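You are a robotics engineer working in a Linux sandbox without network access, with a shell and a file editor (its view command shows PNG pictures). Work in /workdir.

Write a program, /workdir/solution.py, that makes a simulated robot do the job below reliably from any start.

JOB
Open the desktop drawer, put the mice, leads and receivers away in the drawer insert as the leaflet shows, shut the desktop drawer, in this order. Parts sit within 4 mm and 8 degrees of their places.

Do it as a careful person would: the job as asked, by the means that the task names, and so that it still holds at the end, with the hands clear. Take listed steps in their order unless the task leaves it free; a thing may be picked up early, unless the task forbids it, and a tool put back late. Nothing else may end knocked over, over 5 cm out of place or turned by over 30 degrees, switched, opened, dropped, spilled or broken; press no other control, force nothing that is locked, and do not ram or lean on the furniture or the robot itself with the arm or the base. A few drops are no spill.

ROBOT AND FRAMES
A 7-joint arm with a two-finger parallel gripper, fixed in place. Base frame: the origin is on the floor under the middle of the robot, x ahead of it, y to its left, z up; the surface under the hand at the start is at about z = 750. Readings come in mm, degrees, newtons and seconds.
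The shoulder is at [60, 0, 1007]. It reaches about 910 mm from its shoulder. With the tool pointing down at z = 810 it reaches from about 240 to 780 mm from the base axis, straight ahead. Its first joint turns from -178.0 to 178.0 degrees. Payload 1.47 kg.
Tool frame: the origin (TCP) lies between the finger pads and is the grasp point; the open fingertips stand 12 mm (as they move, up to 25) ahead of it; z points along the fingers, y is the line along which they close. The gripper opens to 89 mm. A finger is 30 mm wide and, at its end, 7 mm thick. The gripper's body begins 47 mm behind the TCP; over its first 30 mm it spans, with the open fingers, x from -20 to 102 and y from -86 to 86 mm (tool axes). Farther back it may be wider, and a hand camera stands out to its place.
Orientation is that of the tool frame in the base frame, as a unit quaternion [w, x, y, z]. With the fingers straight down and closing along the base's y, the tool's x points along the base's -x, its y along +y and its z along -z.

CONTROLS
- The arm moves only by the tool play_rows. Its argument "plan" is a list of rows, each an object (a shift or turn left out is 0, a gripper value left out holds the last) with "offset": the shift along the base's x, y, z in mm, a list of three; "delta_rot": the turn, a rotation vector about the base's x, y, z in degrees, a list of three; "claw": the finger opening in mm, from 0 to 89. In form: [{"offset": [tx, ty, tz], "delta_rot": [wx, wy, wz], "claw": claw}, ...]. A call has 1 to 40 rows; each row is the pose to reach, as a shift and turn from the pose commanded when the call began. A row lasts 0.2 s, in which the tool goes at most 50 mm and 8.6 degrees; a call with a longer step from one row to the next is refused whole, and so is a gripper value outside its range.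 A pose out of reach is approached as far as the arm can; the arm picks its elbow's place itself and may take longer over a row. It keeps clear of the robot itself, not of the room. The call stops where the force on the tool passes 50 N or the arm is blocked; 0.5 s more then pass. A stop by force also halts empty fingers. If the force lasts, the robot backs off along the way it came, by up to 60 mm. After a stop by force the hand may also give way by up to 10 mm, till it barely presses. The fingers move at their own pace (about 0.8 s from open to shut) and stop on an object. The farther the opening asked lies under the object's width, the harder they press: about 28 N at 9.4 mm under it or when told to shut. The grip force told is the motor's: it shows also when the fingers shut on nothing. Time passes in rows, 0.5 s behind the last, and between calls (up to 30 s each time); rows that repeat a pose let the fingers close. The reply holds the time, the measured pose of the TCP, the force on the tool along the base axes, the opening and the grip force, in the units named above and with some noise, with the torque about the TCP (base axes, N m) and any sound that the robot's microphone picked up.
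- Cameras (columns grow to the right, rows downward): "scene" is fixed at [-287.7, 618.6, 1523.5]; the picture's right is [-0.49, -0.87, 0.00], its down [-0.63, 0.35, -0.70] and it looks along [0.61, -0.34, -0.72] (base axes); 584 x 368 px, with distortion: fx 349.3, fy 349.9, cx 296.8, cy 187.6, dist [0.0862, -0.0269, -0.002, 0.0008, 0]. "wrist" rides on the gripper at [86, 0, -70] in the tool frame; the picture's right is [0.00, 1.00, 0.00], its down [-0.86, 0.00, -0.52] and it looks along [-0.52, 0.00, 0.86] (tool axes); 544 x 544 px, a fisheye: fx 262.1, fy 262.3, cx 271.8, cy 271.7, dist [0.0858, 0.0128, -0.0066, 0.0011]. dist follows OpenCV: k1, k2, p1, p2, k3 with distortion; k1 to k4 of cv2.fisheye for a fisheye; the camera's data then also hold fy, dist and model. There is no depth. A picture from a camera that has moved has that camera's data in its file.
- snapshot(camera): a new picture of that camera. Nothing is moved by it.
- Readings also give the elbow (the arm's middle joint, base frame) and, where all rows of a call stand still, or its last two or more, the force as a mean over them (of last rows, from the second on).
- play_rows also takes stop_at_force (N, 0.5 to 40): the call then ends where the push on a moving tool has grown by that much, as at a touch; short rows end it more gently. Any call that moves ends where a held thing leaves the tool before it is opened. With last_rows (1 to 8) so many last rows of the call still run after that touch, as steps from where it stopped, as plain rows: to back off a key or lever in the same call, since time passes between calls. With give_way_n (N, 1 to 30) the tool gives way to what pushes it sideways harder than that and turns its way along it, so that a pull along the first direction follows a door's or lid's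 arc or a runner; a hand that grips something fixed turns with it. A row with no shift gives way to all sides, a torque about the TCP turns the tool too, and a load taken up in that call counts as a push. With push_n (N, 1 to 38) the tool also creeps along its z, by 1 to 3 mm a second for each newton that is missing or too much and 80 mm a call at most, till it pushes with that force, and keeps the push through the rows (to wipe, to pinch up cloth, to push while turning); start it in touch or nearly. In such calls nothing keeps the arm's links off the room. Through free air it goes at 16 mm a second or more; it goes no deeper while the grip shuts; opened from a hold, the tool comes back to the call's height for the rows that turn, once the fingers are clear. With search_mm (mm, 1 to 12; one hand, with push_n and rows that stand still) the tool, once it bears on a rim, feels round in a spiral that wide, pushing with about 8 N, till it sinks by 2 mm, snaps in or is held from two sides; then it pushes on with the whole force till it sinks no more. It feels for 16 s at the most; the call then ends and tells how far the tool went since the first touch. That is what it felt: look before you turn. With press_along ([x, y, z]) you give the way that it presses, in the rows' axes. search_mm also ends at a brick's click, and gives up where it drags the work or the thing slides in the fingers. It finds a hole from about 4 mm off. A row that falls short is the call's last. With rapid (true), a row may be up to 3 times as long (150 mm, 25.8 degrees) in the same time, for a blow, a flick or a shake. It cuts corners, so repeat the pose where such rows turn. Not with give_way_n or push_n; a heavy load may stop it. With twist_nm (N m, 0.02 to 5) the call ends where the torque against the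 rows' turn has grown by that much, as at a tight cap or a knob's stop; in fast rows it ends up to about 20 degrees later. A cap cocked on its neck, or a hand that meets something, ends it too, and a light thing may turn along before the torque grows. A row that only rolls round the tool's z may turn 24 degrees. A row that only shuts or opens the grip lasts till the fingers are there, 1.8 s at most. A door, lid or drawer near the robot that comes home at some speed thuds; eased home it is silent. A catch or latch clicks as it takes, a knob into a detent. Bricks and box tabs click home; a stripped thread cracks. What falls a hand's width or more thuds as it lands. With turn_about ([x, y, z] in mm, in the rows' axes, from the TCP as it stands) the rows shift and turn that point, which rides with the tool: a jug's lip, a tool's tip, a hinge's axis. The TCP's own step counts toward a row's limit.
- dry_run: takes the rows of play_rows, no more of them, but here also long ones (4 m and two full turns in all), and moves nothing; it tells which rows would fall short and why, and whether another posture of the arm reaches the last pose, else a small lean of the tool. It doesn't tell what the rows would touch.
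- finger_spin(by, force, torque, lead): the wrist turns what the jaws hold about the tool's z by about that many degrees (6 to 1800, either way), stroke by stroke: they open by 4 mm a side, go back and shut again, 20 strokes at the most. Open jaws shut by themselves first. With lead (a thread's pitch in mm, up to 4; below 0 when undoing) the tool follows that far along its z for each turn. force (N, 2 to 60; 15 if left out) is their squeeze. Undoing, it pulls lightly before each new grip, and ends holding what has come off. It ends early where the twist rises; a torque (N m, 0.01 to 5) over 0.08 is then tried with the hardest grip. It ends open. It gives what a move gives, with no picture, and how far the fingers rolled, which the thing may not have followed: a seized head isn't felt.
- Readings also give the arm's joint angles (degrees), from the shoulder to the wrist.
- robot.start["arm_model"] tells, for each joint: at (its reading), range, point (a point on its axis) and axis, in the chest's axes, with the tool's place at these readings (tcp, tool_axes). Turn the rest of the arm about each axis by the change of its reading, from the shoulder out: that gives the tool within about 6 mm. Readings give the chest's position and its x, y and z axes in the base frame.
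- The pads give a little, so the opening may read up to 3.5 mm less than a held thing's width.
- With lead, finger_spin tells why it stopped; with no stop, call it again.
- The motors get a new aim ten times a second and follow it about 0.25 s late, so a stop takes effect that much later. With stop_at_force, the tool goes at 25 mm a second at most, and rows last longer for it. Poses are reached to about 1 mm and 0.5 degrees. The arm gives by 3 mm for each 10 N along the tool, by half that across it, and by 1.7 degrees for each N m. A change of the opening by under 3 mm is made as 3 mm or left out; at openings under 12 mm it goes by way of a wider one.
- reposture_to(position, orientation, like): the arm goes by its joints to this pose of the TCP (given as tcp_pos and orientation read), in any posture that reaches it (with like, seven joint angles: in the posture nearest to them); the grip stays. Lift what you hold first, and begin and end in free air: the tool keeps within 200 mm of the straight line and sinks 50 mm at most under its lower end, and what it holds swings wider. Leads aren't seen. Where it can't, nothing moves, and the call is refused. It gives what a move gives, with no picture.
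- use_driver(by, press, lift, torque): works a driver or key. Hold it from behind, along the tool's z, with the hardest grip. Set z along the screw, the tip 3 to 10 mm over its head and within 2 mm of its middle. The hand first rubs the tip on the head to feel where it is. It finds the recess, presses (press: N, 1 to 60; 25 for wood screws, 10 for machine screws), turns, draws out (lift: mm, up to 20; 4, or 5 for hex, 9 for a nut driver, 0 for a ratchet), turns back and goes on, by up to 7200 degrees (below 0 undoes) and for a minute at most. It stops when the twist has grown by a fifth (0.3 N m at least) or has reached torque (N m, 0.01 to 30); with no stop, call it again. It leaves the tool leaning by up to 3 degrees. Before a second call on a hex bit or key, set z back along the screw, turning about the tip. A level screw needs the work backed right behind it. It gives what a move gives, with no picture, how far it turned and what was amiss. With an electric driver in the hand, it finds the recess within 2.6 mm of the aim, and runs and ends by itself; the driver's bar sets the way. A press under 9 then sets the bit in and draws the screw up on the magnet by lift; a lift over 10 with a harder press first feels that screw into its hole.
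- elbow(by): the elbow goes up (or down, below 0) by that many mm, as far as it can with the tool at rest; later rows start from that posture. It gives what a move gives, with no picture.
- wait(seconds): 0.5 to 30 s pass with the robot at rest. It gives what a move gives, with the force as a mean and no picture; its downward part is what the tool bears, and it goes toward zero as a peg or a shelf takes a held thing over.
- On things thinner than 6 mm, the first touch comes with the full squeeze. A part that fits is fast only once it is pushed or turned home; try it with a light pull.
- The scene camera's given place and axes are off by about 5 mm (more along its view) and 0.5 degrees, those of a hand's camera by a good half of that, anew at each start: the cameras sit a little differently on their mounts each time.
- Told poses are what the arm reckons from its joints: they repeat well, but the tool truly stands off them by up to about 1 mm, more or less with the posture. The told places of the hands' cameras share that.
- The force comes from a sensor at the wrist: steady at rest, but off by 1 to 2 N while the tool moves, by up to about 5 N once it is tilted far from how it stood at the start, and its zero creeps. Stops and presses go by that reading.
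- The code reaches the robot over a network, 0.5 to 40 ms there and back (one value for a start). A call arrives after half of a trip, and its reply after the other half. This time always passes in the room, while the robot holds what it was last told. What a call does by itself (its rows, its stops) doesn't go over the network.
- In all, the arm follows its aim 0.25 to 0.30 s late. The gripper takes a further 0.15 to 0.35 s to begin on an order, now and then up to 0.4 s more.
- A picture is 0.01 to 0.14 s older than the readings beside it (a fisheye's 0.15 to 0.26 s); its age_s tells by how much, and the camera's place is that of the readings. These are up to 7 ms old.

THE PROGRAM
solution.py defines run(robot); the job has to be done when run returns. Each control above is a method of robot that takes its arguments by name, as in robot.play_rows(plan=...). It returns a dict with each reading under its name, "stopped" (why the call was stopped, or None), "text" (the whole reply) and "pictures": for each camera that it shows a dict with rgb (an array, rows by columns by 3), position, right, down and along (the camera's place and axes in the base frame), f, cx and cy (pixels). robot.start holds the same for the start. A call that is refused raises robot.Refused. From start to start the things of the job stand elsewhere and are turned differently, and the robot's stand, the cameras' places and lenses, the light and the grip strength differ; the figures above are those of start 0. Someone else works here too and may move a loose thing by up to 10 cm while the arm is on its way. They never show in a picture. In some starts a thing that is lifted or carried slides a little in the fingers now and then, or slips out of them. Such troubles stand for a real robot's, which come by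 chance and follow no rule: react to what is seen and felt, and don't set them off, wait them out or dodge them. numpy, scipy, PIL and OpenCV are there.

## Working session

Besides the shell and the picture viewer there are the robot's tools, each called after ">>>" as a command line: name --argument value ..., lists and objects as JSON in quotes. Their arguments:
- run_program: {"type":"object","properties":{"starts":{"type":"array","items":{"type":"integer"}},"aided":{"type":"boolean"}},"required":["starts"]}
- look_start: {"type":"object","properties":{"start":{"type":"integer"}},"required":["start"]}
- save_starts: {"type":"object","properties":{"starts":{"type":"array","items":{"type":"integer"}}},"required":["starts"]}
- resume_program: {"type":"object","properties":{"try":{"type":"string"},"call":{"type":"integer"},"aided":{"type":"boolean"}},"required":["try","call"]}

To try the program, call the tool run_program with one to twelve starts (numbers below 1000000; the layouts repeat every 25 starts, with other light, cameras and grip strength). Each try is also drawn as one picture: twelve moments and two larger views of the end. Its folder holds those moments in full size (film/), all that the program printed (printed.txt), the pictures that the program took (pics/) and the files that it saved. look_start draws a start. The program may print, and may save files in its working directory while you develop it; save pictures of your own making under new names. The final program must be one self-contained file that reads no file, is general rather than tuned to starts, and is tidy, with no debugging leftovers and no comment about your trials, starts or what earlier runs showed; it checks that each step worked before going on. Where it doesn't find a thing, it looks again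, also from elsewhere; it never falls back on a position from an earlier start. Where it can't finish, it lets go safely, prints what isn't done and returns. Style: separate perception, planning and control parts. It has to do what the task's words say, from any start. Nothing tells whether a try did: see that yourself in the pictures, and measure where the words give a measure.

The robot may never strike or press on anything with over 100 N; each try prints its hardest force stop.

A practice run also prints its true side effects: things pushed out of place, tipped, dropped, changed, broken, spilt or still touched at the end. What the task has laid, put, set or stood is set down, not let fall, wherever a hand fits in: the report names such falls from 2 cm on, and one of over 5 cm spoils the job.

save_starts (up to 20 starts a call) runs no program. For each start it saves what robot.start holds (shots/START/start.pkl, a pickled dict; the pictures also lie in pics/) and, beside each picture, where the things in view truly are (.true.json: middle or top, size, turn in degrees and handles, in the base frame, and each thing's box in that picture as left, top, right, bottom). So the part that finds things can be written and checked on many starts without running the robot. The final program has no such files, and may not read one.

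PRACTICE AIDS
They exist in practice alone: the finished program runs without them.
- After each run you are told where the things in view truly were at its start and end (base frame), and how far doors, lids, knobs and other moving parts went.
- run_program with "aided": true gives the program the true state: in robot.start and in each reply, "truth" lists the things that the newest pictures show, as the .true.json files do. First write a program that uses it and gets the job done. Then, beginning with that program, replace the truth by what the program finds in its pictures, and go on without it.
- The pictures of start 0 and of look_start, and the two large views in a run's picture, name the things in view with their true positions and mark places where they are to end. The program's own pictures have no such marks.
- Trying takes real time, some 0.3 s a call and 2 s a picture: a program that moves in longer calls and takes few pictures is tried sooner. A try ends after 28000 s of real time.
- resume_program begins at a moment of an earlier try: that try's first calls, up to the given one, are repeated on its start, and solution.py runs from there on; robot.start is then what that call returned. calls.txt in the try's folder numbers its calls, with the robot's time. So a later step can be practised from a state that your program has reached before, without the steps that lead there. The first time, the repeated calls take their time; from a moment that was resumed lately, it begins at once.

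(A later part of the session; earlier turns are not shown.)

View /workdir/v/sc0.png

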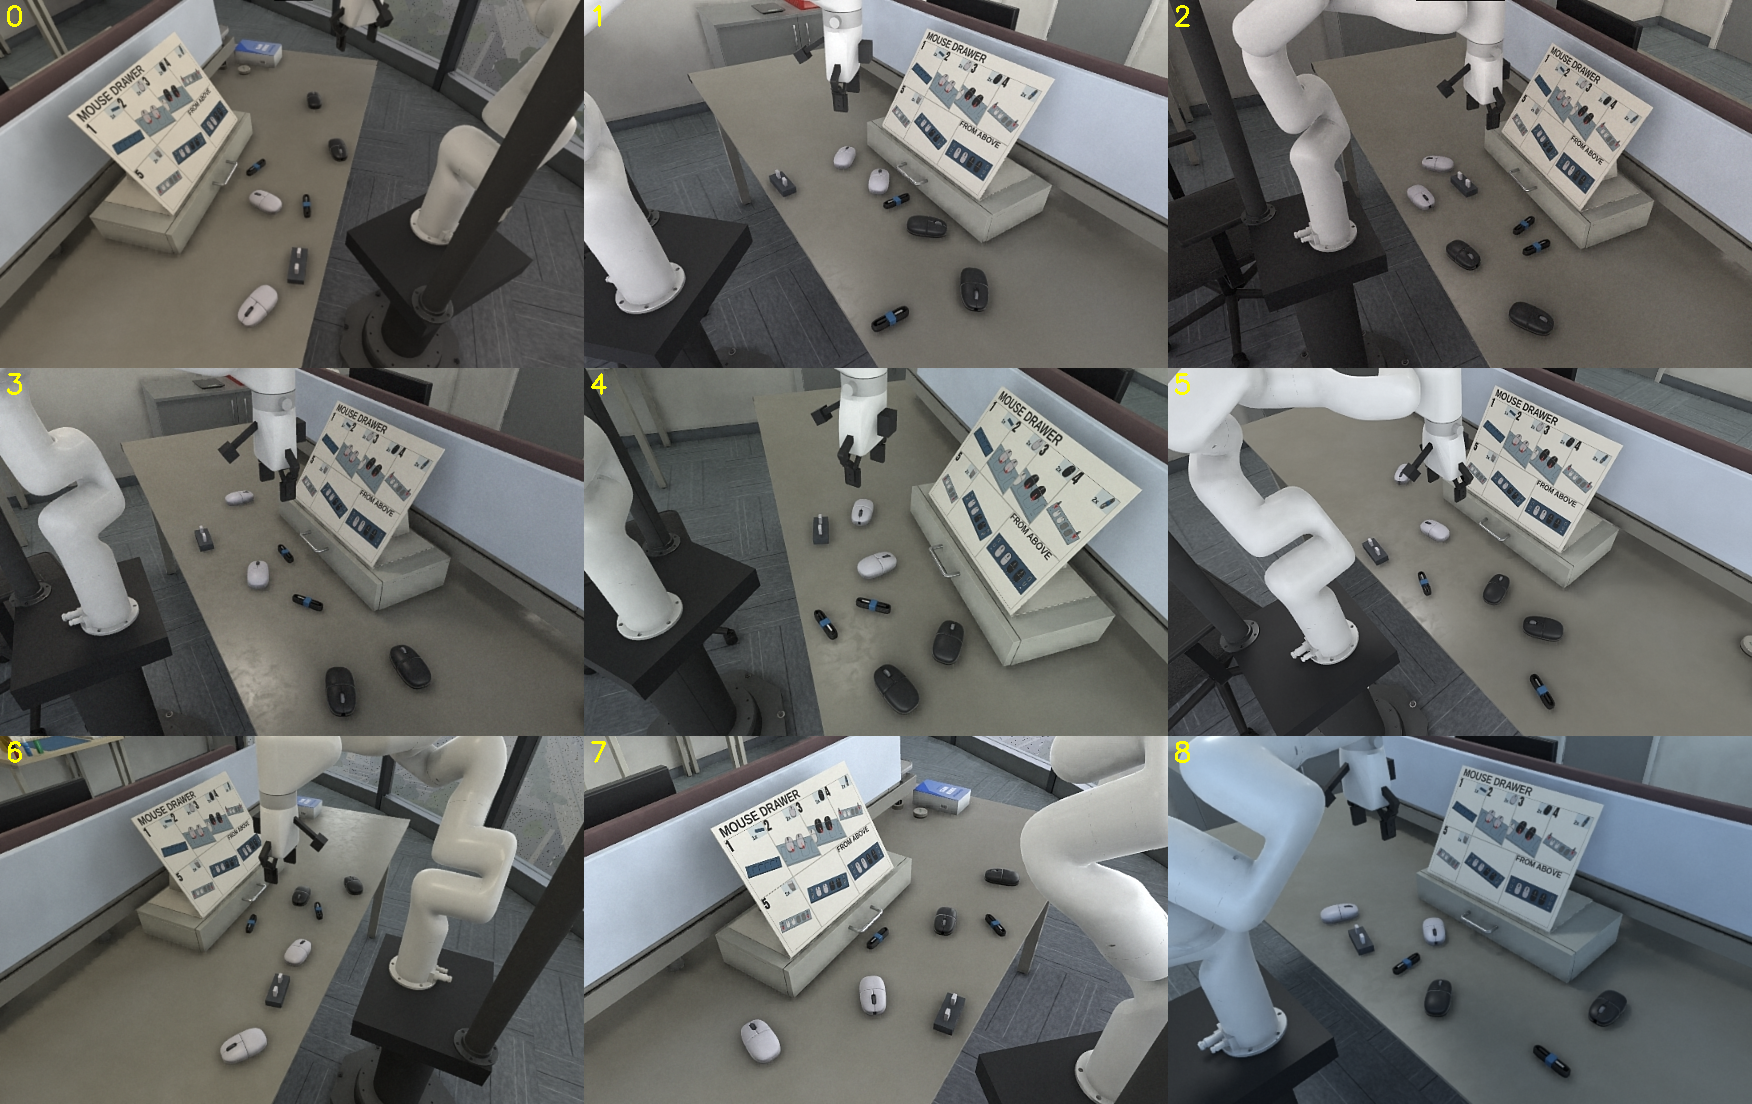

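```bash
cd /workdir; tail -n +126 v/summ.txt | sed -e 's/\[56.0, 100.0, 32.0\]//; s/\[26.0, 82.0, 17.0\]//; s/\[16.0, 8.0, 33.0\]//; s/ {}//; s/\.0//g; s/  */ /g' | grep -v "white receiver" 
```

```text
== 11 [108.7, 393.6, 1027.4] [0, 0, 1, 0] [ 656.5 -610.9 1729. ] 487.5 (368, 584, 3) 262.1 (544, 544, 3)
 {'centre': [497, 525, 780], 'handles': [[432, 460, 805]], 'moves': 'slides', 'axis': [-0.71, -0.71, 0], 'now': 0, 'shut_open': [0, 165]}
 black travel mouse [531, 216, 766] 135 0 | u 243 a 194 r 573
 black travel mouse [521, 47, 766] -43 0 | u 355 a 321 r 523
 receiver stand [87, 457, 760] [90, 40, 20] -41 0 | u -242 a 338 r 465
 tied lead [657, 98, 758] 34 0 | u 415 a 189 r 664
 tied lead [429, 284, 758] -46 0 | u 122 a 218 r 514
 white travel mouse [241, 459, 766] 135 0 | u -134 a 228 r 518
 white travel mouse [62, 626, 766] 53 0 | u -379 a 236 r 629
== 12 [390.5, 115.1, 1065.4] [0, 002, 1, 0] [-925.4 757.6 1947.8] 487.5 (368, 584, 3) 262.1 (544, 544, 3)
 {'centre': [603, 419, 780], 'handles': [[538, 354, 805]], 'moves': 'slides', 'axis': [-0.71, -0.71, 0], 'now': 0, 'shut_open': [0, 165]}
 black travel mouse [587, -27, 766] 110 0 | u 304 a 327 r 588
 black travel mouse [687, 86, 766] 56 0 | u 295 a 176 r 692
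 leaflet [646, 462, 971] [420, 193, 265] -45 0 | u -0 a -61 r 794
 tied lead [462, 232, 758] 46 0 | u 33 a 232 r 517
 tied lead [559, 237, 758] -14 0 | u 98 a 160 r 607
 white travel mouse [87, 565, 766] 157 0 | u -468 a 262 r 572
 white travel mouse [307, 326, 766] 96 0 | u -144 a 275 r 448
== 13 [367.4, 11.5, 1128.1] [0, -001, 1, 0] [ 137.1 -738.7 1538.1] 397.3 (368, 584, 3) 262.1 (544, 544, 3)
 {'centre': [723, -80, 780], 'handles': [[631, -80, 805]], 'moves': 'slides', 'axis': [-1, 0, 0], 'now': 0, 'shut_open': [0, 165]}
 black travel mouse [506, -331, 766] 119 0 | u 251 a 217 r 605
 black travel mouse [503, -477, 766] 88 0 | u 397 a 220 r 693
 receiver stand [411, 69, 760] [90, 40, 20] -109 0 | u -149 a 312 r 417
 tied lead [391, -222, 758] -52 0 | u 142 a 332 r 450
 tied lead [457, -147, 758] -76 0 | u 67 a 266 r 480
 white travel mouse [692, 265, 766] -118 0 | u -345 a 31 r 741
 white travel mouse [529, 4, 766] -65 0 | u -84 a 194 r 529
== 14 [426.5, -7.2, 1104.6] [001, 001, 1, 0] [ 72.5 -805.2 1484.4] 373 (368, 584, 3) 262.1 (544, 544, 3)
 {'centre': [673, -80, 780], 'handles': [[581, -80, 805]], 'moves': 'slides', 'axis': [-1, 0, 0], 'now': 0, 'shut_open': [0, 165]}
 black travel mouse [515, -60, 766] 74 0 | u -20 a 158 r 518
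 black travel mouse [573, -419, 766] 122 0 | u 339 a 100 r 710
 leaflet [734, -80, 971] [420, 193, 265] -90 0 | u 0 a -61 r 738
 receiver stand [309, 174, 760] [90, 40, 20] -95 0 | u -254 a 364 r 355
 tied lead [360, -496, 758] 89 0 | u 416 a 313 r 613
 tied lead [539, -314, 758] 72 0 | u 234 a 134 r 624
 white travel mouse [513, 287, 766] 158 0 | u -367 a 160 r 588
 white travel mouse [436, 36, 766] 102 0 | u -116 a 237 r 437
== 15 [311.7, -423.6, 1078.4] [001, 0, 1, 0] [-112.8 1012.5 2003.6] 487.5 (368, 584, 3) 262.1 (544, 544, 3)
 {'centre': [723, -130, 780], 'handles': [[631, -130, 805]], 'moves': 'slides', 'axis': [-1, 0, 0], 'now': 0, 'shut_open': [0, 165]}
 black travel mouse [575, -222, 766] 66 0 | u 92 a 148 r 616
 black travel mouse [415, -426, 766] 26 0 | u 296 a 308 r 595
 tied lead [568, -29, 758] 172 0 | u -101 a 155 r 569
 tied lead [406, -101, 758] 67 0 | u -29 a 317 r 418
 white travel mouse [586, 116, 766] 112 0 | u -246 a 137 r 597
 white travel mouse [545, 284, 766] -108 0 | u -414 a 178 r 615
== 16 [432.6, 44.7, 1123.1] [001, -001, 1, -001] [-473.5 578.7 1481.6] 360.6 (368, 584, 3) 262.1 (544, 544, 3)
 {'centre': [497, 525, 780], 'handles': [[432, 460, 805]], 'moves': 'slides', 'axis': [-0.71, -0.71, 0], 'now': 0, 'shut_open': [0, 165]}
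 black travel mouse [425, 370, 766] -159 0 | u 59 a 161 r 563
 black travel mouse [617, 53, 766] -4 0 | u 419 a 249 r 619
 tied lead [373, 253, 758] 106 0 | u 105 a 280 r 451
 tied lead [645, 228, 758] -9 0 | u 315 a 105 r 684
 white travel mouse [184, 704, 766] 144 0 | u -348 a 95 r 728
 white travel mouse [4, 711, 766] 141 0 | u -480 a 217 r 711
== 17 [391.8, 5.5, 1073.9] [0, 0, 1, 0] [-123.7 390.3 1610.5] 416.7 (368, 584, 3) 262.1 (544, 544, 3)
 {'centre': [567, 454, 780], 'handles': [[503, 390, 805]], 'moves': 'slides', 'axis': [-0.71, -0.71, 0], 'now': 0, 'shut_open': [0, 165]}
 black travel mouse [559, 64, 766] 13 0 | u 270 a 281 r 563
 black travel mouse [590, 227, 766] -148 0 | u 177 a 144 r 632
 tied lead [460, 210, 758] 60 0 | u 97 a 248 r 506
 tied lead [505, 330, 758] 12 0 | u 44 a 132 r 603
 white travel mouse [322, 353, 766] -164 0 | u -102 a 245 r 478
 white travel mouse [281, 575, 766] 169 0 | u -288 a 117 r 640
== 18 [245.7, -331.5, 1094.3] [001, 001, 1, 0] [-491.4 -574.7 1423.6] 442 (368, 584, 3) 262.1 (544, 544, 3)
 {'centre': [490, -462, 780], 'handles': [[425, -397, 805]], 'moves': 'slides', 'axis': [-0.71, 0.71, 0], 'now': 0, 'shut_open': [0, 165]}
 black travel mouse [116, -372, 766] -175 0 | u 201 a 328 r 390
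 black travel mouse [99, -648, 766] 81 0 | u 408 a 145 r 656
 leaflet [547, -496, 971] [420, 193, 265] -135 0 | u -16 a -64 r 738
 receiver stand [404, -113, 760] [90, 40, 20] -123 0 | u -186 a 308 r 420
 tied lead [230, -448, 758] -142 0 | u 174 a 194 r 504
 tied lead [311, -384, 758] 139 0 | u 71 a 182 r 494
 white travel mouse [649, 34, 766] -138 0 | u -463 a 238 r 650
 white travel mouse [391, -255, 766] 50 0 | u -76 a 216 r 467
== 19 [392.5, 6.9, 1059.7] [0, 0, 1, 0] [-103.2 522.1 1640.7] 359.5 (368, 584, 3) 262.1 (544, 544, 3)
 {'centre': [638, 454, 780], 'handles': [[573, 390, 805]], 'moves': 'slides', 'axis': [-0.71, -0.71, 0], 'now': 0, 'shut_open': [0, 165]}
 black travel mouse [541, 270, 766] 120 0 | u 62 a 199 r 605
 black travel mouse [604, 122, 766] -5 0 | u 211 a 259 r 616
 tied lead [458, 352, 758] 75 0 | u -55 a 199 r 578
 tied lead [758, -63, 758] -138 0 | u 450 a 281 r 761
 white travel mouse [182, 561, 766] 153 0 | u -398 a 247 r 590
 white travel mouse [178, 405, 766] 33 0 | u -291 a 360 r 442
== 20 [207.7, 441.8, 1096.7] [0, 0, 1, 0] [ 485. -303.2 1682.2] 339.8 (368, 584, 3) 262.1 (544, 544, 3)
 {'centre': [497, 525, 780], 'handles': [[432, 460, 805]], 'moves': 'slides', 'axis': [-0.71, -0.71, 0], 'now': 0, 'shut_open': [0, 165]}
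 black travel mouse [581, 13, 766] -75 0 | u 421 a 303 r 581
 black travel mouse [765, 198, 766] 139 0 | u 421 a 42 r 790
 leaflet [523, 577, 971] [420, 193, 265] -45 0 | u -18 a -55 r 779
 receiver stand [176, 509, 760] [90, 40, 20] -55 0 | u -216 a 238 r 539
 tied lead [441, 327, 758] 92 0 | u 100 a 180 r 549
 tied lead [578, 266, 758] 13 0 | u 240 a 126 r 636
 white travel mouse [17, 518, 766] -70 0 | u -334 a 344 r 518
 white travel mouse [149, 693, 766] -113 0 | u -365 a 127 r 709
== 21 [421.8, 177.6, 1127.8] [0, 0, 1, 0] [-592.3 672. 1711.8] 487.5 (368, 584, 3) 262.1 (544, 544, 3)
 {'centre': [426, 596, 780], 'handles': [[361, 531, 805]], 'moves': 'slides', 'axis': [-0.71, -0.71, 0], 'now': 0, 'shut_open': [0, 165]}
 black travel mouse [498, 305, 766] 173 0 | u 257 a 155 r 584
 black travel mouse [567, 14, 766] -98 0 | u 511 a 312 r 567
 tied lead [687, 235, 758] -7 0 | u 440 a 71 r 726
 tied lead [307, 235, 758] 177 0 | u 171 a 339 r 387
 white travel mouse [163, 645, 766] 6 0 | u -221 a 151 r 665
 white travel mouse [230, 424, 766] -87 0 | u -17 a 260 r 482
== 22 [450.3, 106, 1021.8] [-001, -001, 1, 0] [-120.5 1275.9 1979.7] 487.5 (368, 584, 3) 262.1 (544, 544, 3)
 {'centre': [673, 20, 780], 'handles': [[581, 20, 805]], 'moves': 'slides', 'axis': [-1, 0, 0], 'now': 0, 'shut_open': [0, 165]}
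 black travel mouse [510, -20, 766] 32 0 | u 40 a 163 r 510
 black travel mouse [347, -348, 766] -24 0 | u 368 a 326 r 491
 leaflet [736, 33, 971] [420, 193, 265] -90 0 | u -13 a -63 r 737
 receiver stand [375, 310, 760] [90, 40, 20] -110 0 | u -290 a 298 r 487
 tied lead [500, 113, 758] 100 0 | u -93 a 173 r 513
 tied lead [334, -34, 758] 94 0 | u 54 a 339 r 336
 white travel mouse [312, 84, 766] -76 0 | u -64 a 361 r 323
 white travel mouse [639, 454, 766] -123 0 | u -434 a 34 r 784
== 23 [199.3, 376.1, 1072] [0, 0, 1, 0] [ 449.6 -535.5 2004.6] 469.7 (368, 584, 3) 262.1 (544, 544, 3)
 {'centre': [567, 454, 780], 'handles': [[503, 390, 805]], 'moves': 'slides', 'axis': [-0.71, -0.71, 0], 'now': 0, 'shut_open': [0, 165]}
 black travel mouse [680, -72, 766] -62 0 | u 452 a 292 r 684
 black travel mouse [535, 229, 766] -132 0 | u 136 a 182 r 582
 leaflet [601, 504, 971] [420, 193, 265] -44 0 | u -11 a -59 r 784
 receiver stand [194, 312, 760] [90, 40, 20] -20 0 | u -163 a 364 r 367
 tied lead [424, 352, 758] 39 0 | u -29 a 173 r 551
 tied lead [519, 30, 758] 13 0 | u 266 a 334 r 520
 white travel mouse [63, 520, 766] 63 0 | u -403 a 310 r 524
 white travel mouse [279, 524, 766] 102 0 | u -253 a 154 r 594
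== 24 [180.7, 332.8, 1072.4] [0, 0, 1, 0] [-236.4 729.5 1530.5] 349.7 (368, 584, 3) 262.1 (544, 544, 3)
 {'centre': [567, 525, 780], 'handles': [[503, 460, 805]], 'moves': 'slides', 'axis': [-0.71, -0.71, 0], 'now': 0, 'shut_open': [0, 165]}
 black travel mouse [647, 27, 766] -171 0 | u 409 a 296 r 648
 black travel mouse [383, 257, 766] 145 0 | u 59 a 320 r 461
 receiver stand [131, 440, 760] [90, 40, 20] -59 0 | u -248 a 368 r 459
 tied lead [421, 437, 758] -98 0 | u -41 a 165 r 607
 tied lead [529, 316, 758] -74 0 | u 121 a 175 r 616
 white travel mouse [191, 712, 766] -137 0 | u -398 a 134 r 737
 white travel mouse [176, 553, 766] 23 0 | u -296 a 257 r 580
```

View /workdir/v/sc1.png

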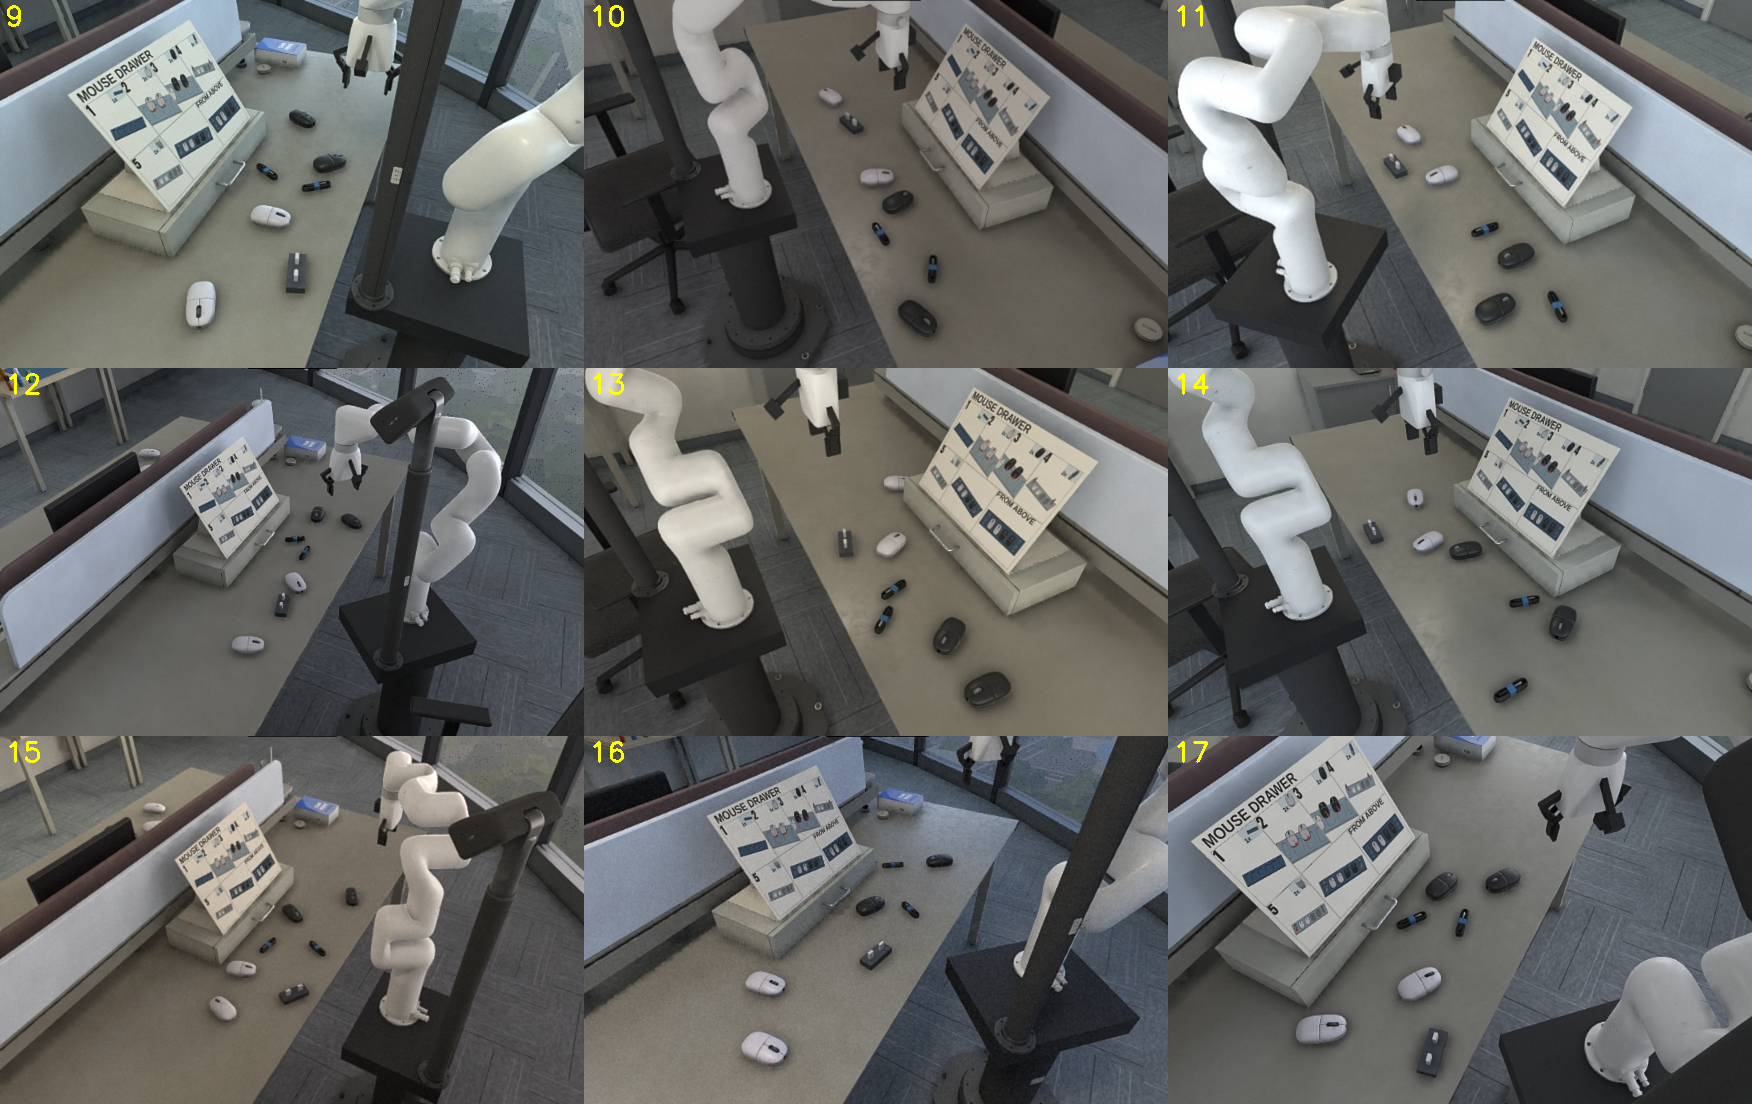

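View /workdir/v/sc2.png

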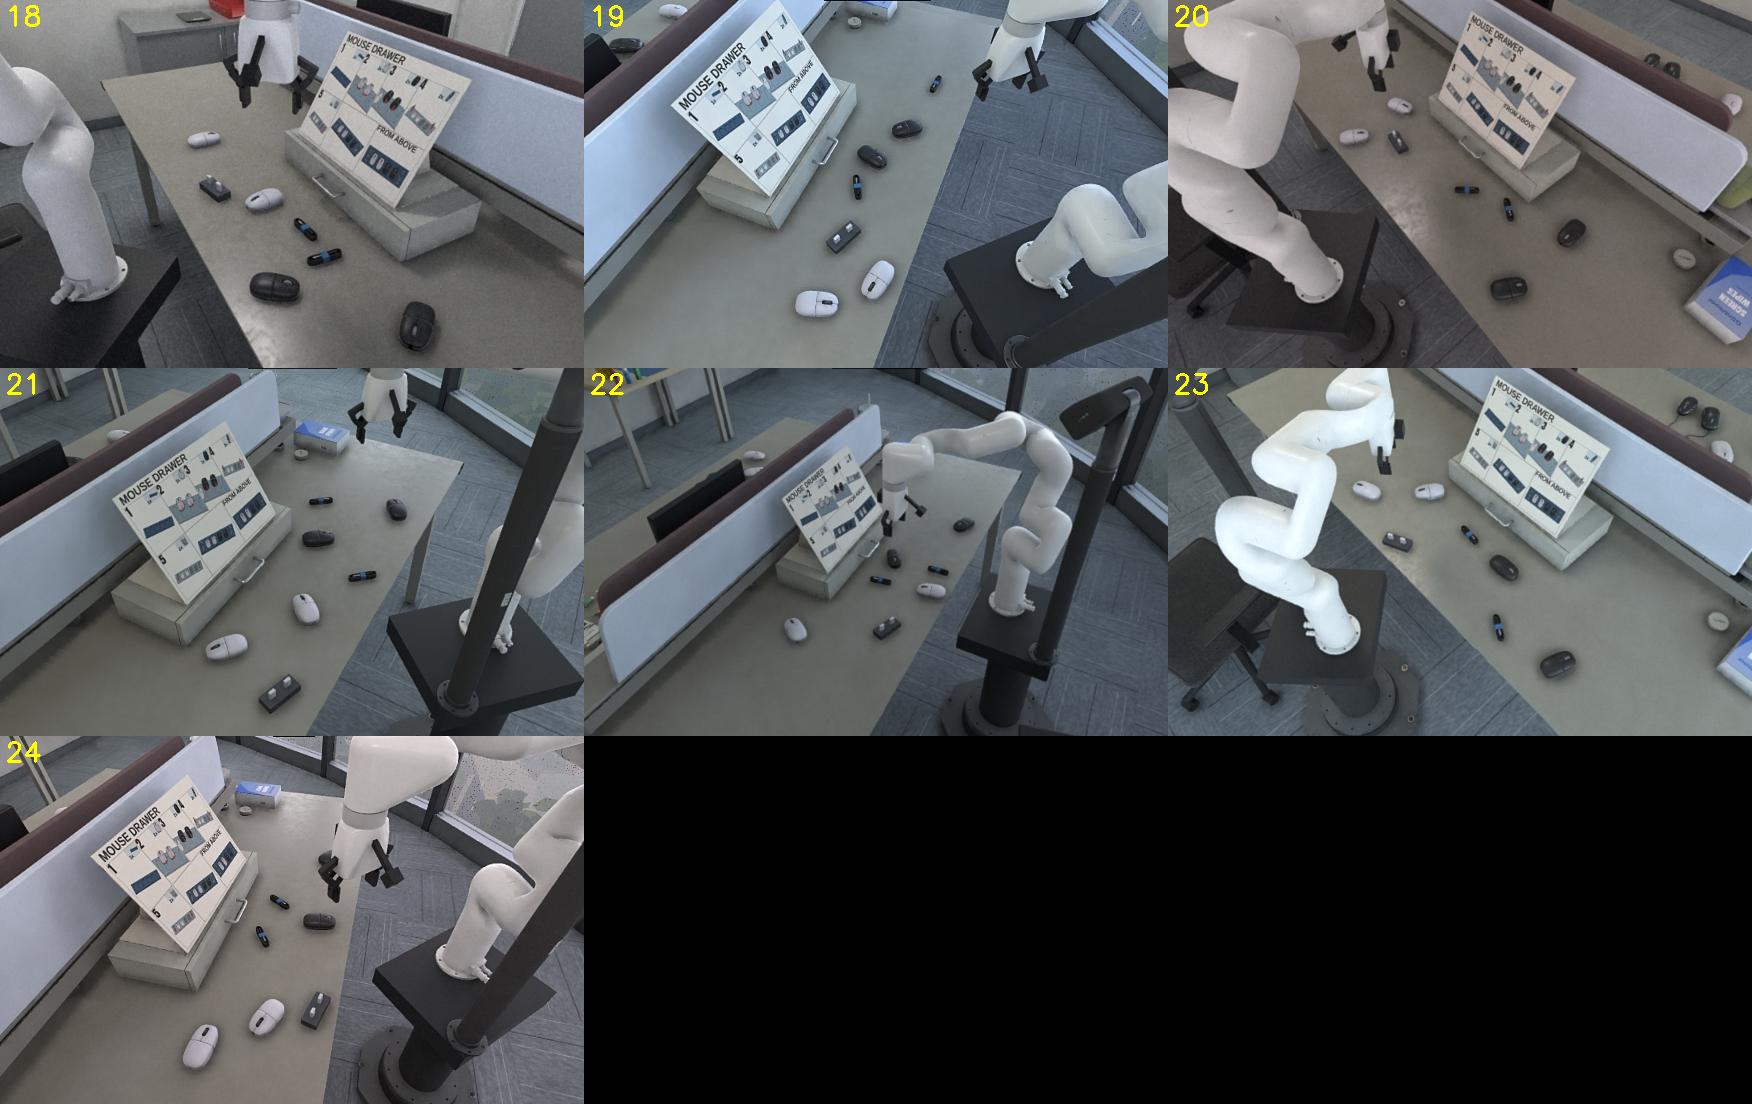

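```bash
cd /workdir; cat > dev/base.py <<'E'
import numpy as np, cv2, pickle, time
from scipy.spatial.transform import Rotation as Rot

def q2R(q): return Rot.from_quat([q[1],q[2],q[3],q[0]]).as_matrix()
def R2q(R):
    q=Rot.from_matrix(R).as_quat(); return [float(q[3]),float(q[0]),float(q[1]),float(q[2])]
def down(yaw, lean=0.0):
    """tool pointing down, camera on the side opposite to heading yaw; lean tips the fingers toward the heading"""
    return (Rot.from_euler('z',yaw,degrees=True)*Rot.from_euler('y',180-lean,degrees=True)).as_matrix()
class Arm:
    def __init__(s,robot):
        s.r=robot; s.last=robot.start
        s.p=np.array(robot.start['tcp_pos'],float); s.R=q2R(robot.start['orientation']); s.n=0
    def go(s,p=None,R=None,claw=None,step=45,ang=8,hold=1,**kw):
        p=s.p if p is None else np.array(p,float); R=s.R if R is None else R
        d=p-s.p; rv=Rot.from_matrix(R@s.R.T).as_rotvec(degrees=True)
        n=max(1,int(np.ceil(max(np.linalg.norm(d)/step,np.linalg.norm(rv)/ang))))
        rows=[{'offset':(d*k/n).tolist(),'delta_rot':(rv*k/n).tolist()} for k in range(1,n+1)]
        if claw is not None: rows[0]['claw']=claw
        rows+= [dict(rows[-1]) for _ in range(hold)]
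        s.last=s.r.play_rows(plan=rows,**kw)
        if s.last['stopped']:
            s.p=np.array(s.last['tcp_pos'],float); s.R=q2R(s.last['orientation'])
        else: s.p=p; s.R=R
        print('go',np.round(p,1),'->',s.last['tcp_pos'],s.last['stopped'],'F',s.last['force'],'w',s.last['gripper_width'],'j',s.last['joint angles'],list(s.last.get('pictures',{})))
        return s.last
    def snap(s,cam='wrist',name=None):
        r=s.r.snapshot(camera=cam); s.n+=1
        pickle.dump(r,open(name or f'snap{s.n:02d}.pkl','wb'))
        return r
E
cat > dev/ex1.py <<'E'
def run(robot):
    A=Arm(robot)
    print(robot.start['truth'])
    dr=[t for t in robot.start['truth']['things'] if t['name']=='desktop drawer'][0] if isinstance(robot.start['truth'],dict) else [t for t in robot.start['truth'] if t['name']=='desktop drawer'][0]
    a=np.array(dr['axis'],float);a/=np.linalg.norm(a);u=np.array([-a[1],a[0],0]);c=np.array(dr['centre'],float);c[2]=0
    W=lambda U,Aa,z:c+u*U+a*Aa+np.array([0,0,z])
    hy=np.degrees(np.arctan2(-a[1],-a[0]))
    r=A.go(W(0,220,1080),down(hy,30)); print(r['text']); print(r.keys())
    A.snap()
    for U,z,aa in [(-110,1075,60),(0,1075,60),(110,1075,60),(110,960,120),(0,960,120),(-110,960,120)]:
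        A.go(W(U,aa+30,z),down(hy,50)); A.snap()
    A.go(W(0,260,900),down(hy,30)); A.snap()
    A.go(W(0,230,1000),down(hy,0)); A.snap()
E
cat dev/base.py dev/ex1.py > solution.py
```

```text
(no output)
```

>>> run_program --starts '[2]' --aided true

```text
start 2: the program ran to its end; ended at 14 s after 18 calls; force stops 0; side effects: none; picture: runs/004_start2/film.png
truly, at the start (base frame, mm): desktop drawer middle [673.0, -80.0, 780.0], slid to 0.0 (shut 0.0, open 165.0); white travel mouse middle [434.0, 154.0, 766.0], turned 49.0 degrees; white travel mouse middle [324.0, 24.0, 766.0], turned -171.0 degrees; black travel mouse middle [332.0, -234.0, 766.0], turned -164.0 degrees; black travel mouse middle [382.0, -473.0, 766.0], turned -146.0 degrees; tied lead middle [516.0, -290.0, 758.0], turned 94.0 degrees; white receiver middle [459.0, 45.0, 775.0], turned -84.0 degrees; tied lead middle [530.0, -205.0, 758.0], turned 110.0 degrees; white receiver middle [464.0, 2.0, 775.0], turned -84.0 degrees; leaflet middle [733.0, -90.0, 971.0], turned -91.0 degrees; receiver stand middle [461.0, 23.0, 760.0], turned -84.0 degrees
truly, at the end (base frame, mm): desktop drawer middle [673.0, -80.0, 780.0], slid to 0.0 (shut 0.0, open 165.0); white travel mouse middle [434.0, 154.0, 766.0], turned 49.0 degrees; white travel mouse middle [324.0, 24.0, 766.0], turned -171.0 degrees; black travel mouse middle [332.0, -234.0, 766.0], turned -164.0 degrees; black travel mouse middle [382.0, -473.0, 766.0], turned -146.0 degrees; tied lead middle [516.0, -290.0, 758.0], turned 94.0 degrees; white receiver middle [459.0, 45.0, 775.0], turned -84.0 degrees; tied lead middle [530.0, -205.0, 758.0], turned 110.0 degrees; white receiver middle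 [464.0, 2.0, 775.0], turned -84.0 degrees; receiver stand middle [461.0, 23.0, 760.0], turned -84.0 degrees; leaflet middle [733.0, -90.0, 971.0], turned -91.0 degrees
truly, parts that move: desktop drawer slides from 0 (shut) to 165 (open) mm: 0 at the start, 0 to 0 on the way, 0 at the end
re': [459.0, 45.0, 775.0], 'size': [16.0, 8.0, 33.0], 'yaw': -84.0, 'tilt': 0, 'foot_top_z': [759.0, 792.0]}, {'name': 'tied lead', 'centre': [530.0, -205.0, 758.0], 'size': [26.0, 82.0, 17.0], 'yaw': 110.0, 'tilt': 0, 'foot_top_z': [750.0, 767.0]}, {'name': 'white receiver', 'centre': [464.0, 2.0, 775.0], 'size': [16.0, 8.0, 33.0], 'yaw': -84.0, 'tilt': 0, 'foot_top_z': [759.0, 792.0]}, {'name': 'leaflet', 'centre': [733.0, -90.0, 971.0], 'size': [420.0, 193.0, 265.0], 'yaw': -91.0, 'tilt': 0, 'foot_top_z': [838.0, 1103.0]}, {'name': 'receiver stand', 'centre': [461.0, 23.0, 760.0], 'size': [90.0, 40.0, 20.0], 'yaw': -84.0, 'tilt': 0, 'foot_top_z': [750.0, 770.0]}]
go [ 453.  -80. 1080.] -> [453.5, -80.2, 1079.9] None F [0.0, 0.3, -0.6] w 88.8 j [-31.6, -38.2, 13.4, 141.5, 23.6, 49.3, 149.7] []
t: 1.6
tcp_pos: [453.5, -80.2, 1079.9]
orientation: [0.258, -0.001, 0.966, 0.001]
force: [0.0, 0.3, -0.6]
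torque: [-0.05, -0.07, 0.0]
gripper_width: 88.8
grasp_force: 0.0
joint angles: [-31.6, -38.2, 13.4, 141.5, 23.6, 49.3, 149.7]
elbow: [-54.1, 84.1, 1268.8]
joints allow a turn about the tool's z of: [50.0, -360.0]
chest position: [0.0, 0.0, 1007.1]
chest axes: [[1.0, 0.0, 0.0], [0.0, 1.0, 0.0], [0.0, 0.0, 1.0]]
dict_keys(['stopped', 'text', 't', 'tcp_pos', 'orientation', 'force', 'torque', 'gripper_width', 'grasp_force', 'joint angles', 'elbow', "joints allow a turn about the tool's z of", 'chest position', 'chest axes', 'truth', 'pictures'])
go [ 583.   30. 1075.] -> [582.6, 30.2, 1075.7] None F [0.3, 0.5, -0.5] w 88.8 j [-28.4, -21.2, 34.2, 140.2, 32.1, 9.0, 159.6] []
go [ 583.  -80. 1075.] -> [582.9, -80.1, 1075.0] None F [0.1, 0.5, -0.6] w 88.8 j [-20.0, -17.0, 12.9, 137.5, 43.0, 12.4, 135.6] []
go [ 583. -190. 1075.] -> [583.1, -190.7, 1075.6] None F [0.4, 1.1, -0.6] w 88.8 j [-20.2, -10.5, -1.3, 129.1, 50.9, 21.1, 116.7] []
go [ 523. -190.  960.] -> [523.1, -189.8, 959.7] None F [0.3, 0.9, -0.6] w 88.8 j [-13.6, -9.8, -8.2, 141.7, 88.2, 15.7, 76.4] []
go [523. -80. 960.] -> [523.5, -80.2, 960.2] None F [0.2, 0.5, -0.4] w 88.8 j [-6.2, -13.8, 4.1, 144.5, 109.7, 2.4, 69.6] []
go [523.  30. 960.] -> [522.7, 29.7, 959.6] None F [0.4, 0.5, -0.5] w 88.8 j [-29.2, -14.0, 41.4, 137.8, 146.1, -4.9, 48.2] []
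go [413. -80. 900.] -> [412.5, -80.2, 899.4] None F [0.2, 0.5, -0.2] w 88.8 j [49.9, -25.4, -51.7, 144.0, 139.0, -26.9, 28.6] []
go [ 443.  -80. 1000.] -> [443.2, -80.1, 999.6] None F [-0.1, 0.1, 0.1] w 88.8 j [113.1, -31.5, -100.1, 97.6, 148.3, -78.1, 18.5] []
```

```bash
cd /workdir; ls -R runs/004_start2 | head -70; cat runs/004_start2/calls.txt; cat runs/004_start2/pics/003_wrist.json
```

```text
runs/004_start2:
calls.txt
film
film.png
pics
printed.txt
snap01.pkl
snap02.pkl
snap03.pkl
snap04.pkl
snap05.pkl
snap06.pkl
snap07.pkl
snap08.pkl
snap09.pkl
solution.py

runs/004_start2/film:
00_0s.png
01_0s.png
02_6s.png
03_6s.png
04_6s.png
05_6s.png
06_13s.png
07_13s.png
08_13s.png
09_13s.png
10_14s.png
11_14s.png

runs/004_start2/pics:
000_scene.json
000_scene.png
000_wrist.json
000_wrist.png
002_wrist.json
002_wrist.png
004_wrist.json
004_wrist.png
006_wrist.json
006_wrist.png
009_wrist.json
009_wrist.png
011_wrist.json
011_wrist.png
013_wrist.json
013_wrist.png
015_wrist.json
015_wrist.png
018_wrist.json
018_wrist.png
020_wrist.json
020_wrist.png
1 1.6 s play_rows
2 1.7 s snapshot
3 3.4 s play_rows
4 3.5 s snapshot
5 4.9 s play_rows
6 4.9 s snapshot
7 6.3 s play_rows
8 6.4 s snapshot
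9 7.8 s play_rows
10 7.8 s snapshot
11 9.2 s play_rows
12 9.3 s snapshot
13 10.7 s play_rows
14 10.7 s snapshot
15 12.7 s play_rows
16 12.7 s snapshot
17 14.3 s play_rows
18 14.3 s snapshotcat: runs/004_start2/pics/003_wrist.json: No such file or directory
```

View /workdir/runs/004_start2/film.png

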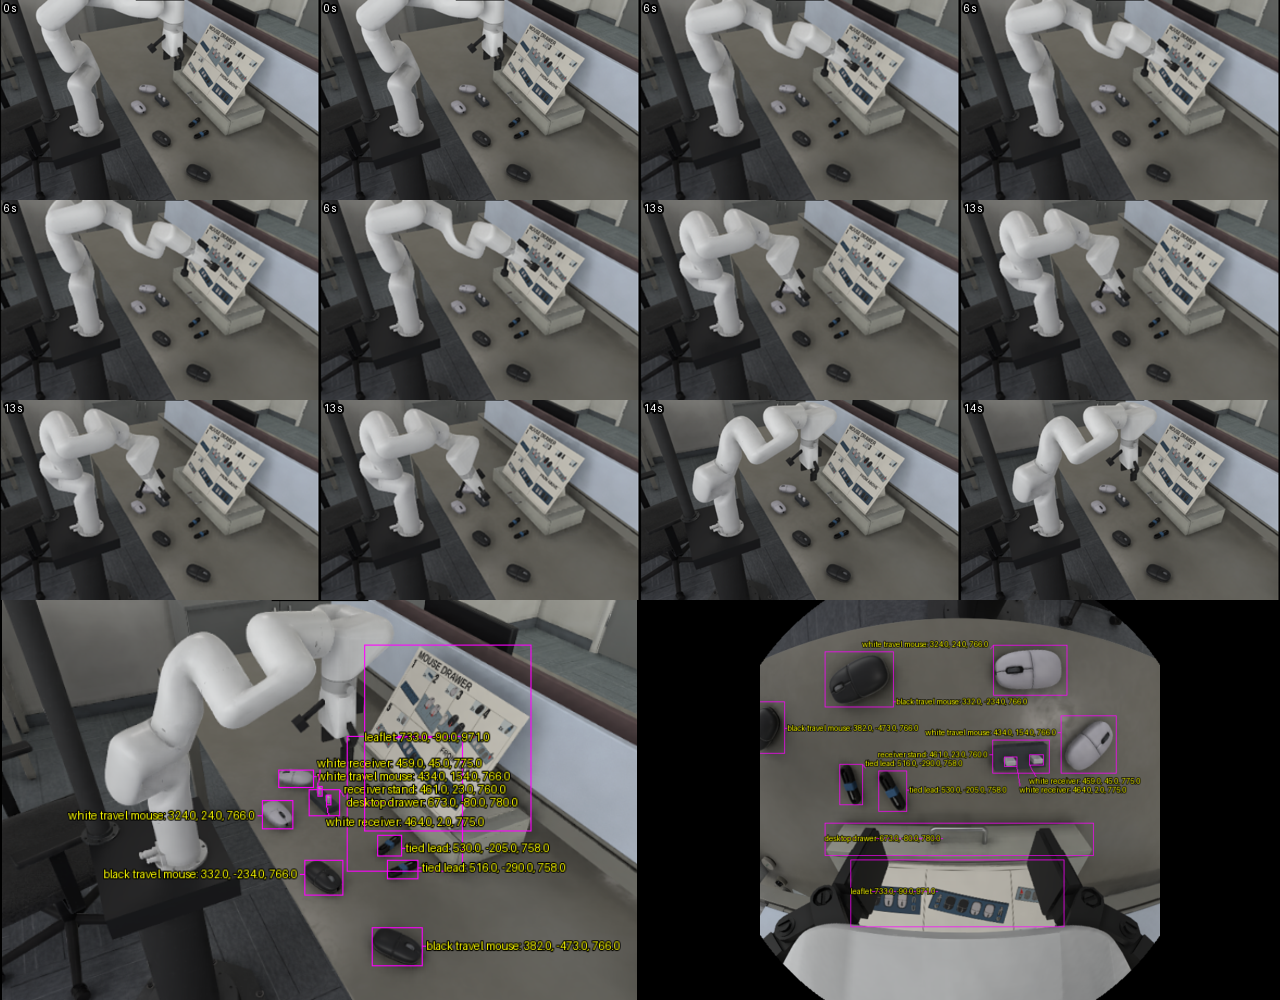

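```bash
cd /workdir; cat > dev/cam.py <<'E'
import numpy as np, cv2, pickle, json
def project(c,P):
    P=np.asarray(P,float); d=P-np.asarray(c['position'])
    x=d@np.asarray(c['right']);y=d@np.asarray(c['down']);z=d@np.asarray(c['along'])
    k=c['dist']
    if c['model']=='fisheye':
        r=np.hypot(x,y)+1e-9; t=np.arctan2(r,z); t2=t*t
        td=t*(1+t2*(k[0]+t2*(k[1]+t2*(k[2]+t2*k[3]))))
        X=x*td/r;Y=y*td/r
    else:
        z=np.maximum(z,1e-3);x=x/z;y=y/z;r2=x*x+y*y
        g=1+r2*(k[0]+r2*(k[1]+r2*k[4]))
        X=x*g+2*k[2]*x*y+k[3]*(r2+2*x*x);Y=y*g+k[2]*(r2+2*y*y)+2*k[3]*x*y
    return np.stack([c['f']*X+c['cx'],c['fy']*Y+c['cy']],-1)
def rectify(c,o,ex,ey,w,h,res):
    X,Y=np.meshgrid((np.arange(int(w/res))+.5)*res-w/2,(np.arange(int(h/res))+.5)*res-h/2)
    P=np.asarray(o,float)+X[...,None]*np.asarray(ex,float)+Y[...,None]*np.asarray(ey,float)
    uv=project(c,P).astype(np.float32)
    return cv2.remap(c['rgb'],uv[...,0],uv[...,1],cv2.INTER_CUBIC)
def load(path):
    c=json.load(open(path.replace('.png','.json'))); c['rgb']=cv2.imread(path)[...,::-1].copy()
    for k in('position','right','down','along','dist'): c[k]=np.array(c[k],float)
    return c
def save(p,im): cv2.imwrite(p,np.ascontiguousarray(im[...,::-1]) if im.ndim==3 else im)
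E
python3 - <<'E'
import sys; sys.path.insert(0,'dev')
from cam import *
import glob
fs=sorted(glob.glob('runs/004_start2/pics/*wrist.png'))[1:]
ims=[cv2.rotate(cv2.imread(f),cv2.ROTATE_180) for f in fs]
cv2.imwrite('v/a.png',np.vstack([np.hstack(ims[i*3:i*3+3]) for i in range(3)]))
E
```

```text
(no output)
```

View /workdir/v/a.png

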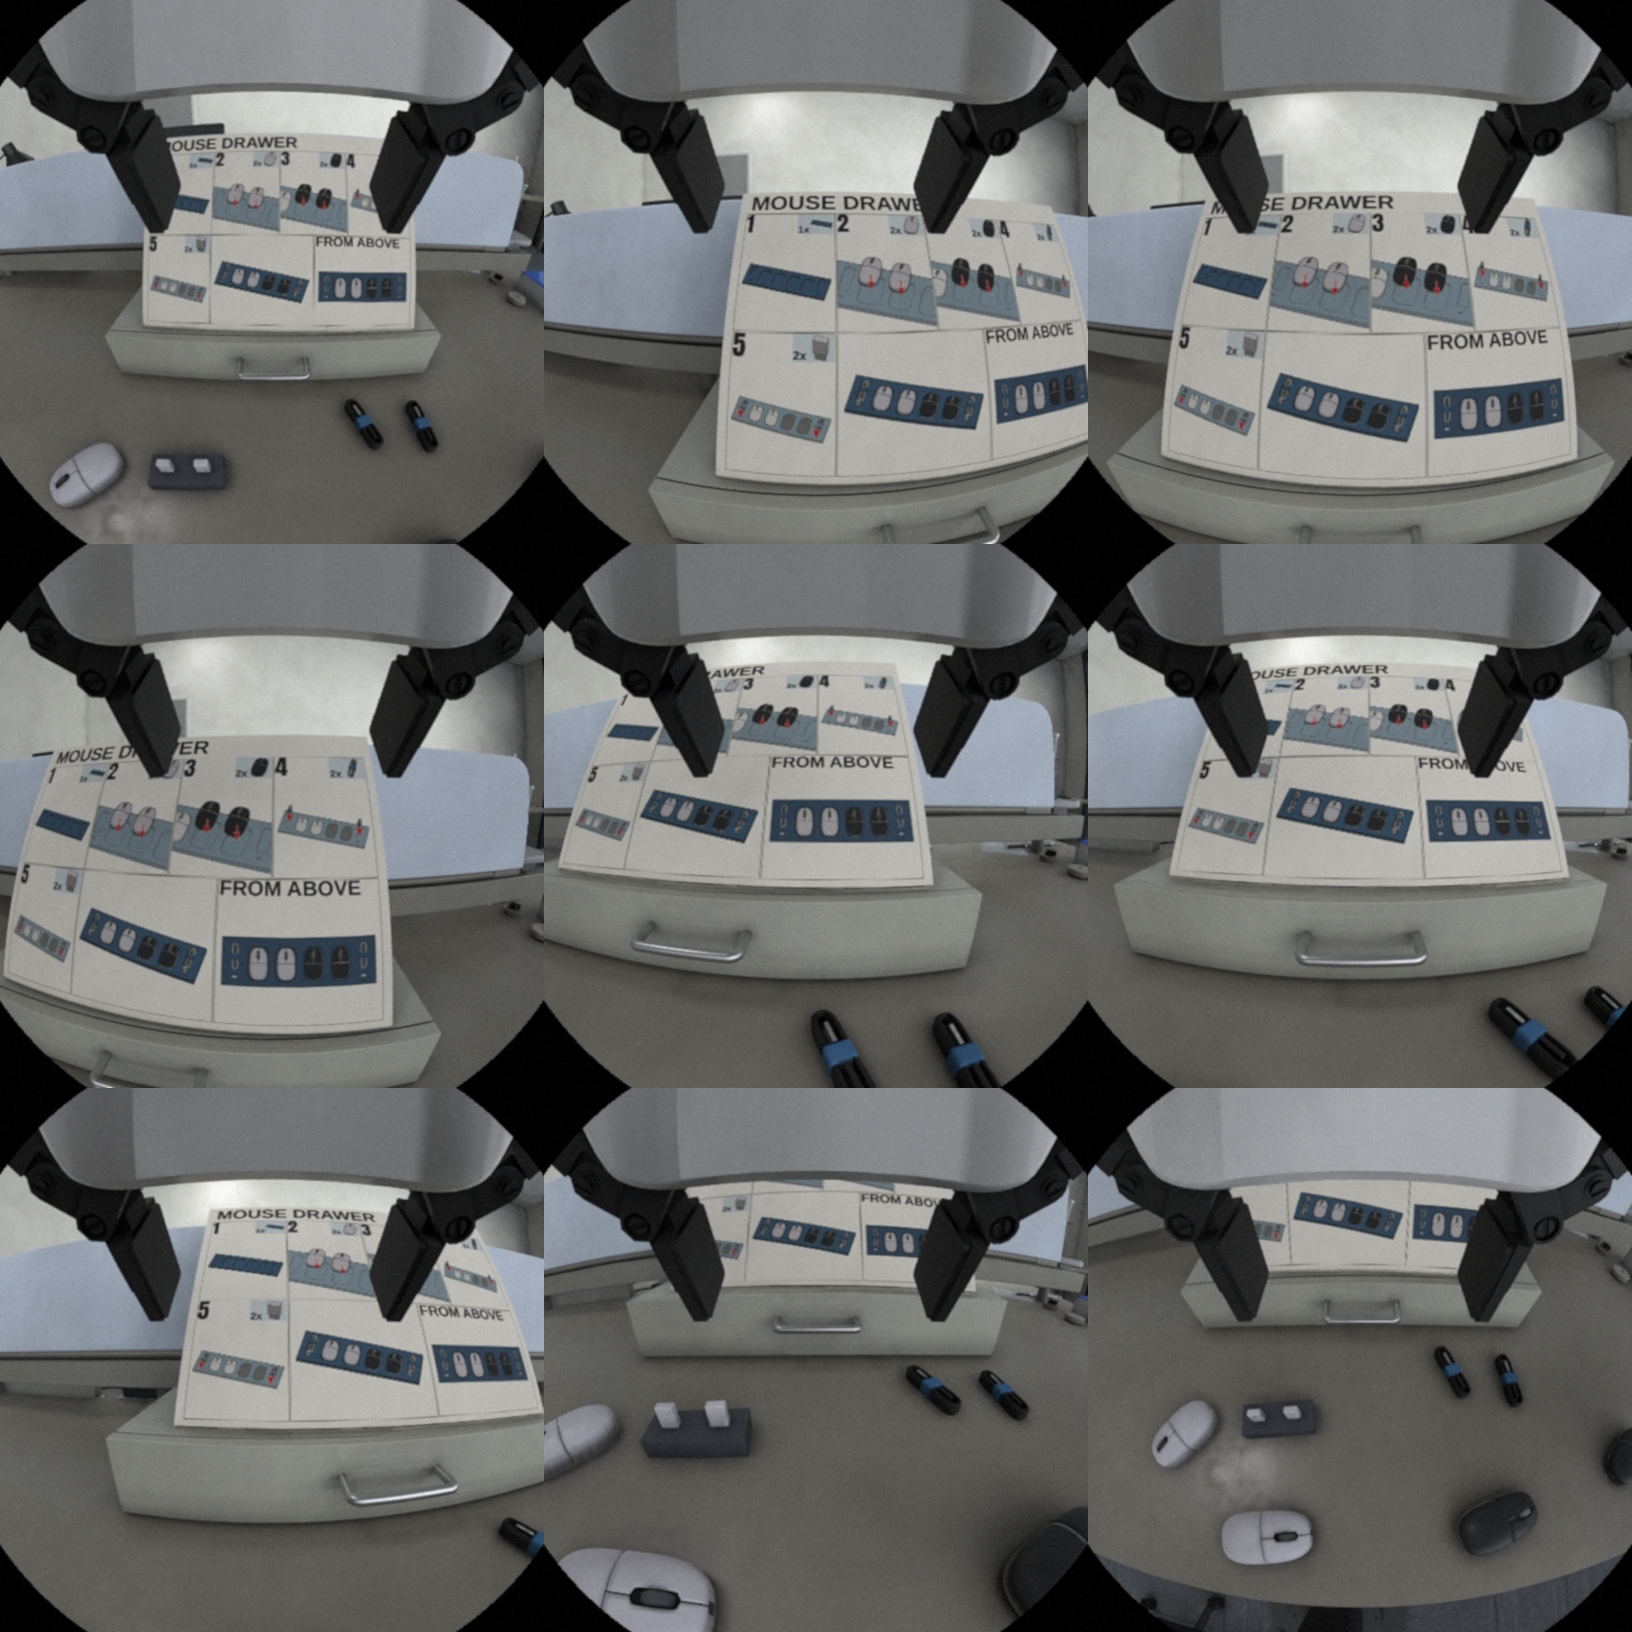

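```bash
cd /workdir; python3 - <<'E'
import sys; sys.path.insert(0,'dev')
from cam import *
import glob
fs=sorted(glob.glob('runs/004_start2/pics/*wrist.png'))[1:]
def crop(i,x,y,w,h,s):
    im=cv2.rotate(cv2.imread(fs[i]),cv2.ROTATE_180)[y:y+h,x:x+w]
    return cv2.resize(im,None,fx=s,fy=s,interpolation=cv2.INTER_CUBIC)
a=crop(3,210,380,180,75,8); b=crop(1,180,360,280,90,5.143); c=crop(3,80,205,300,130,4.8)
cv2.imwrite('v/a.png',np.vstack([a[:,:1440],b[:,:1440],c[:,:1440]]))
E
```

```text
(no output)
```

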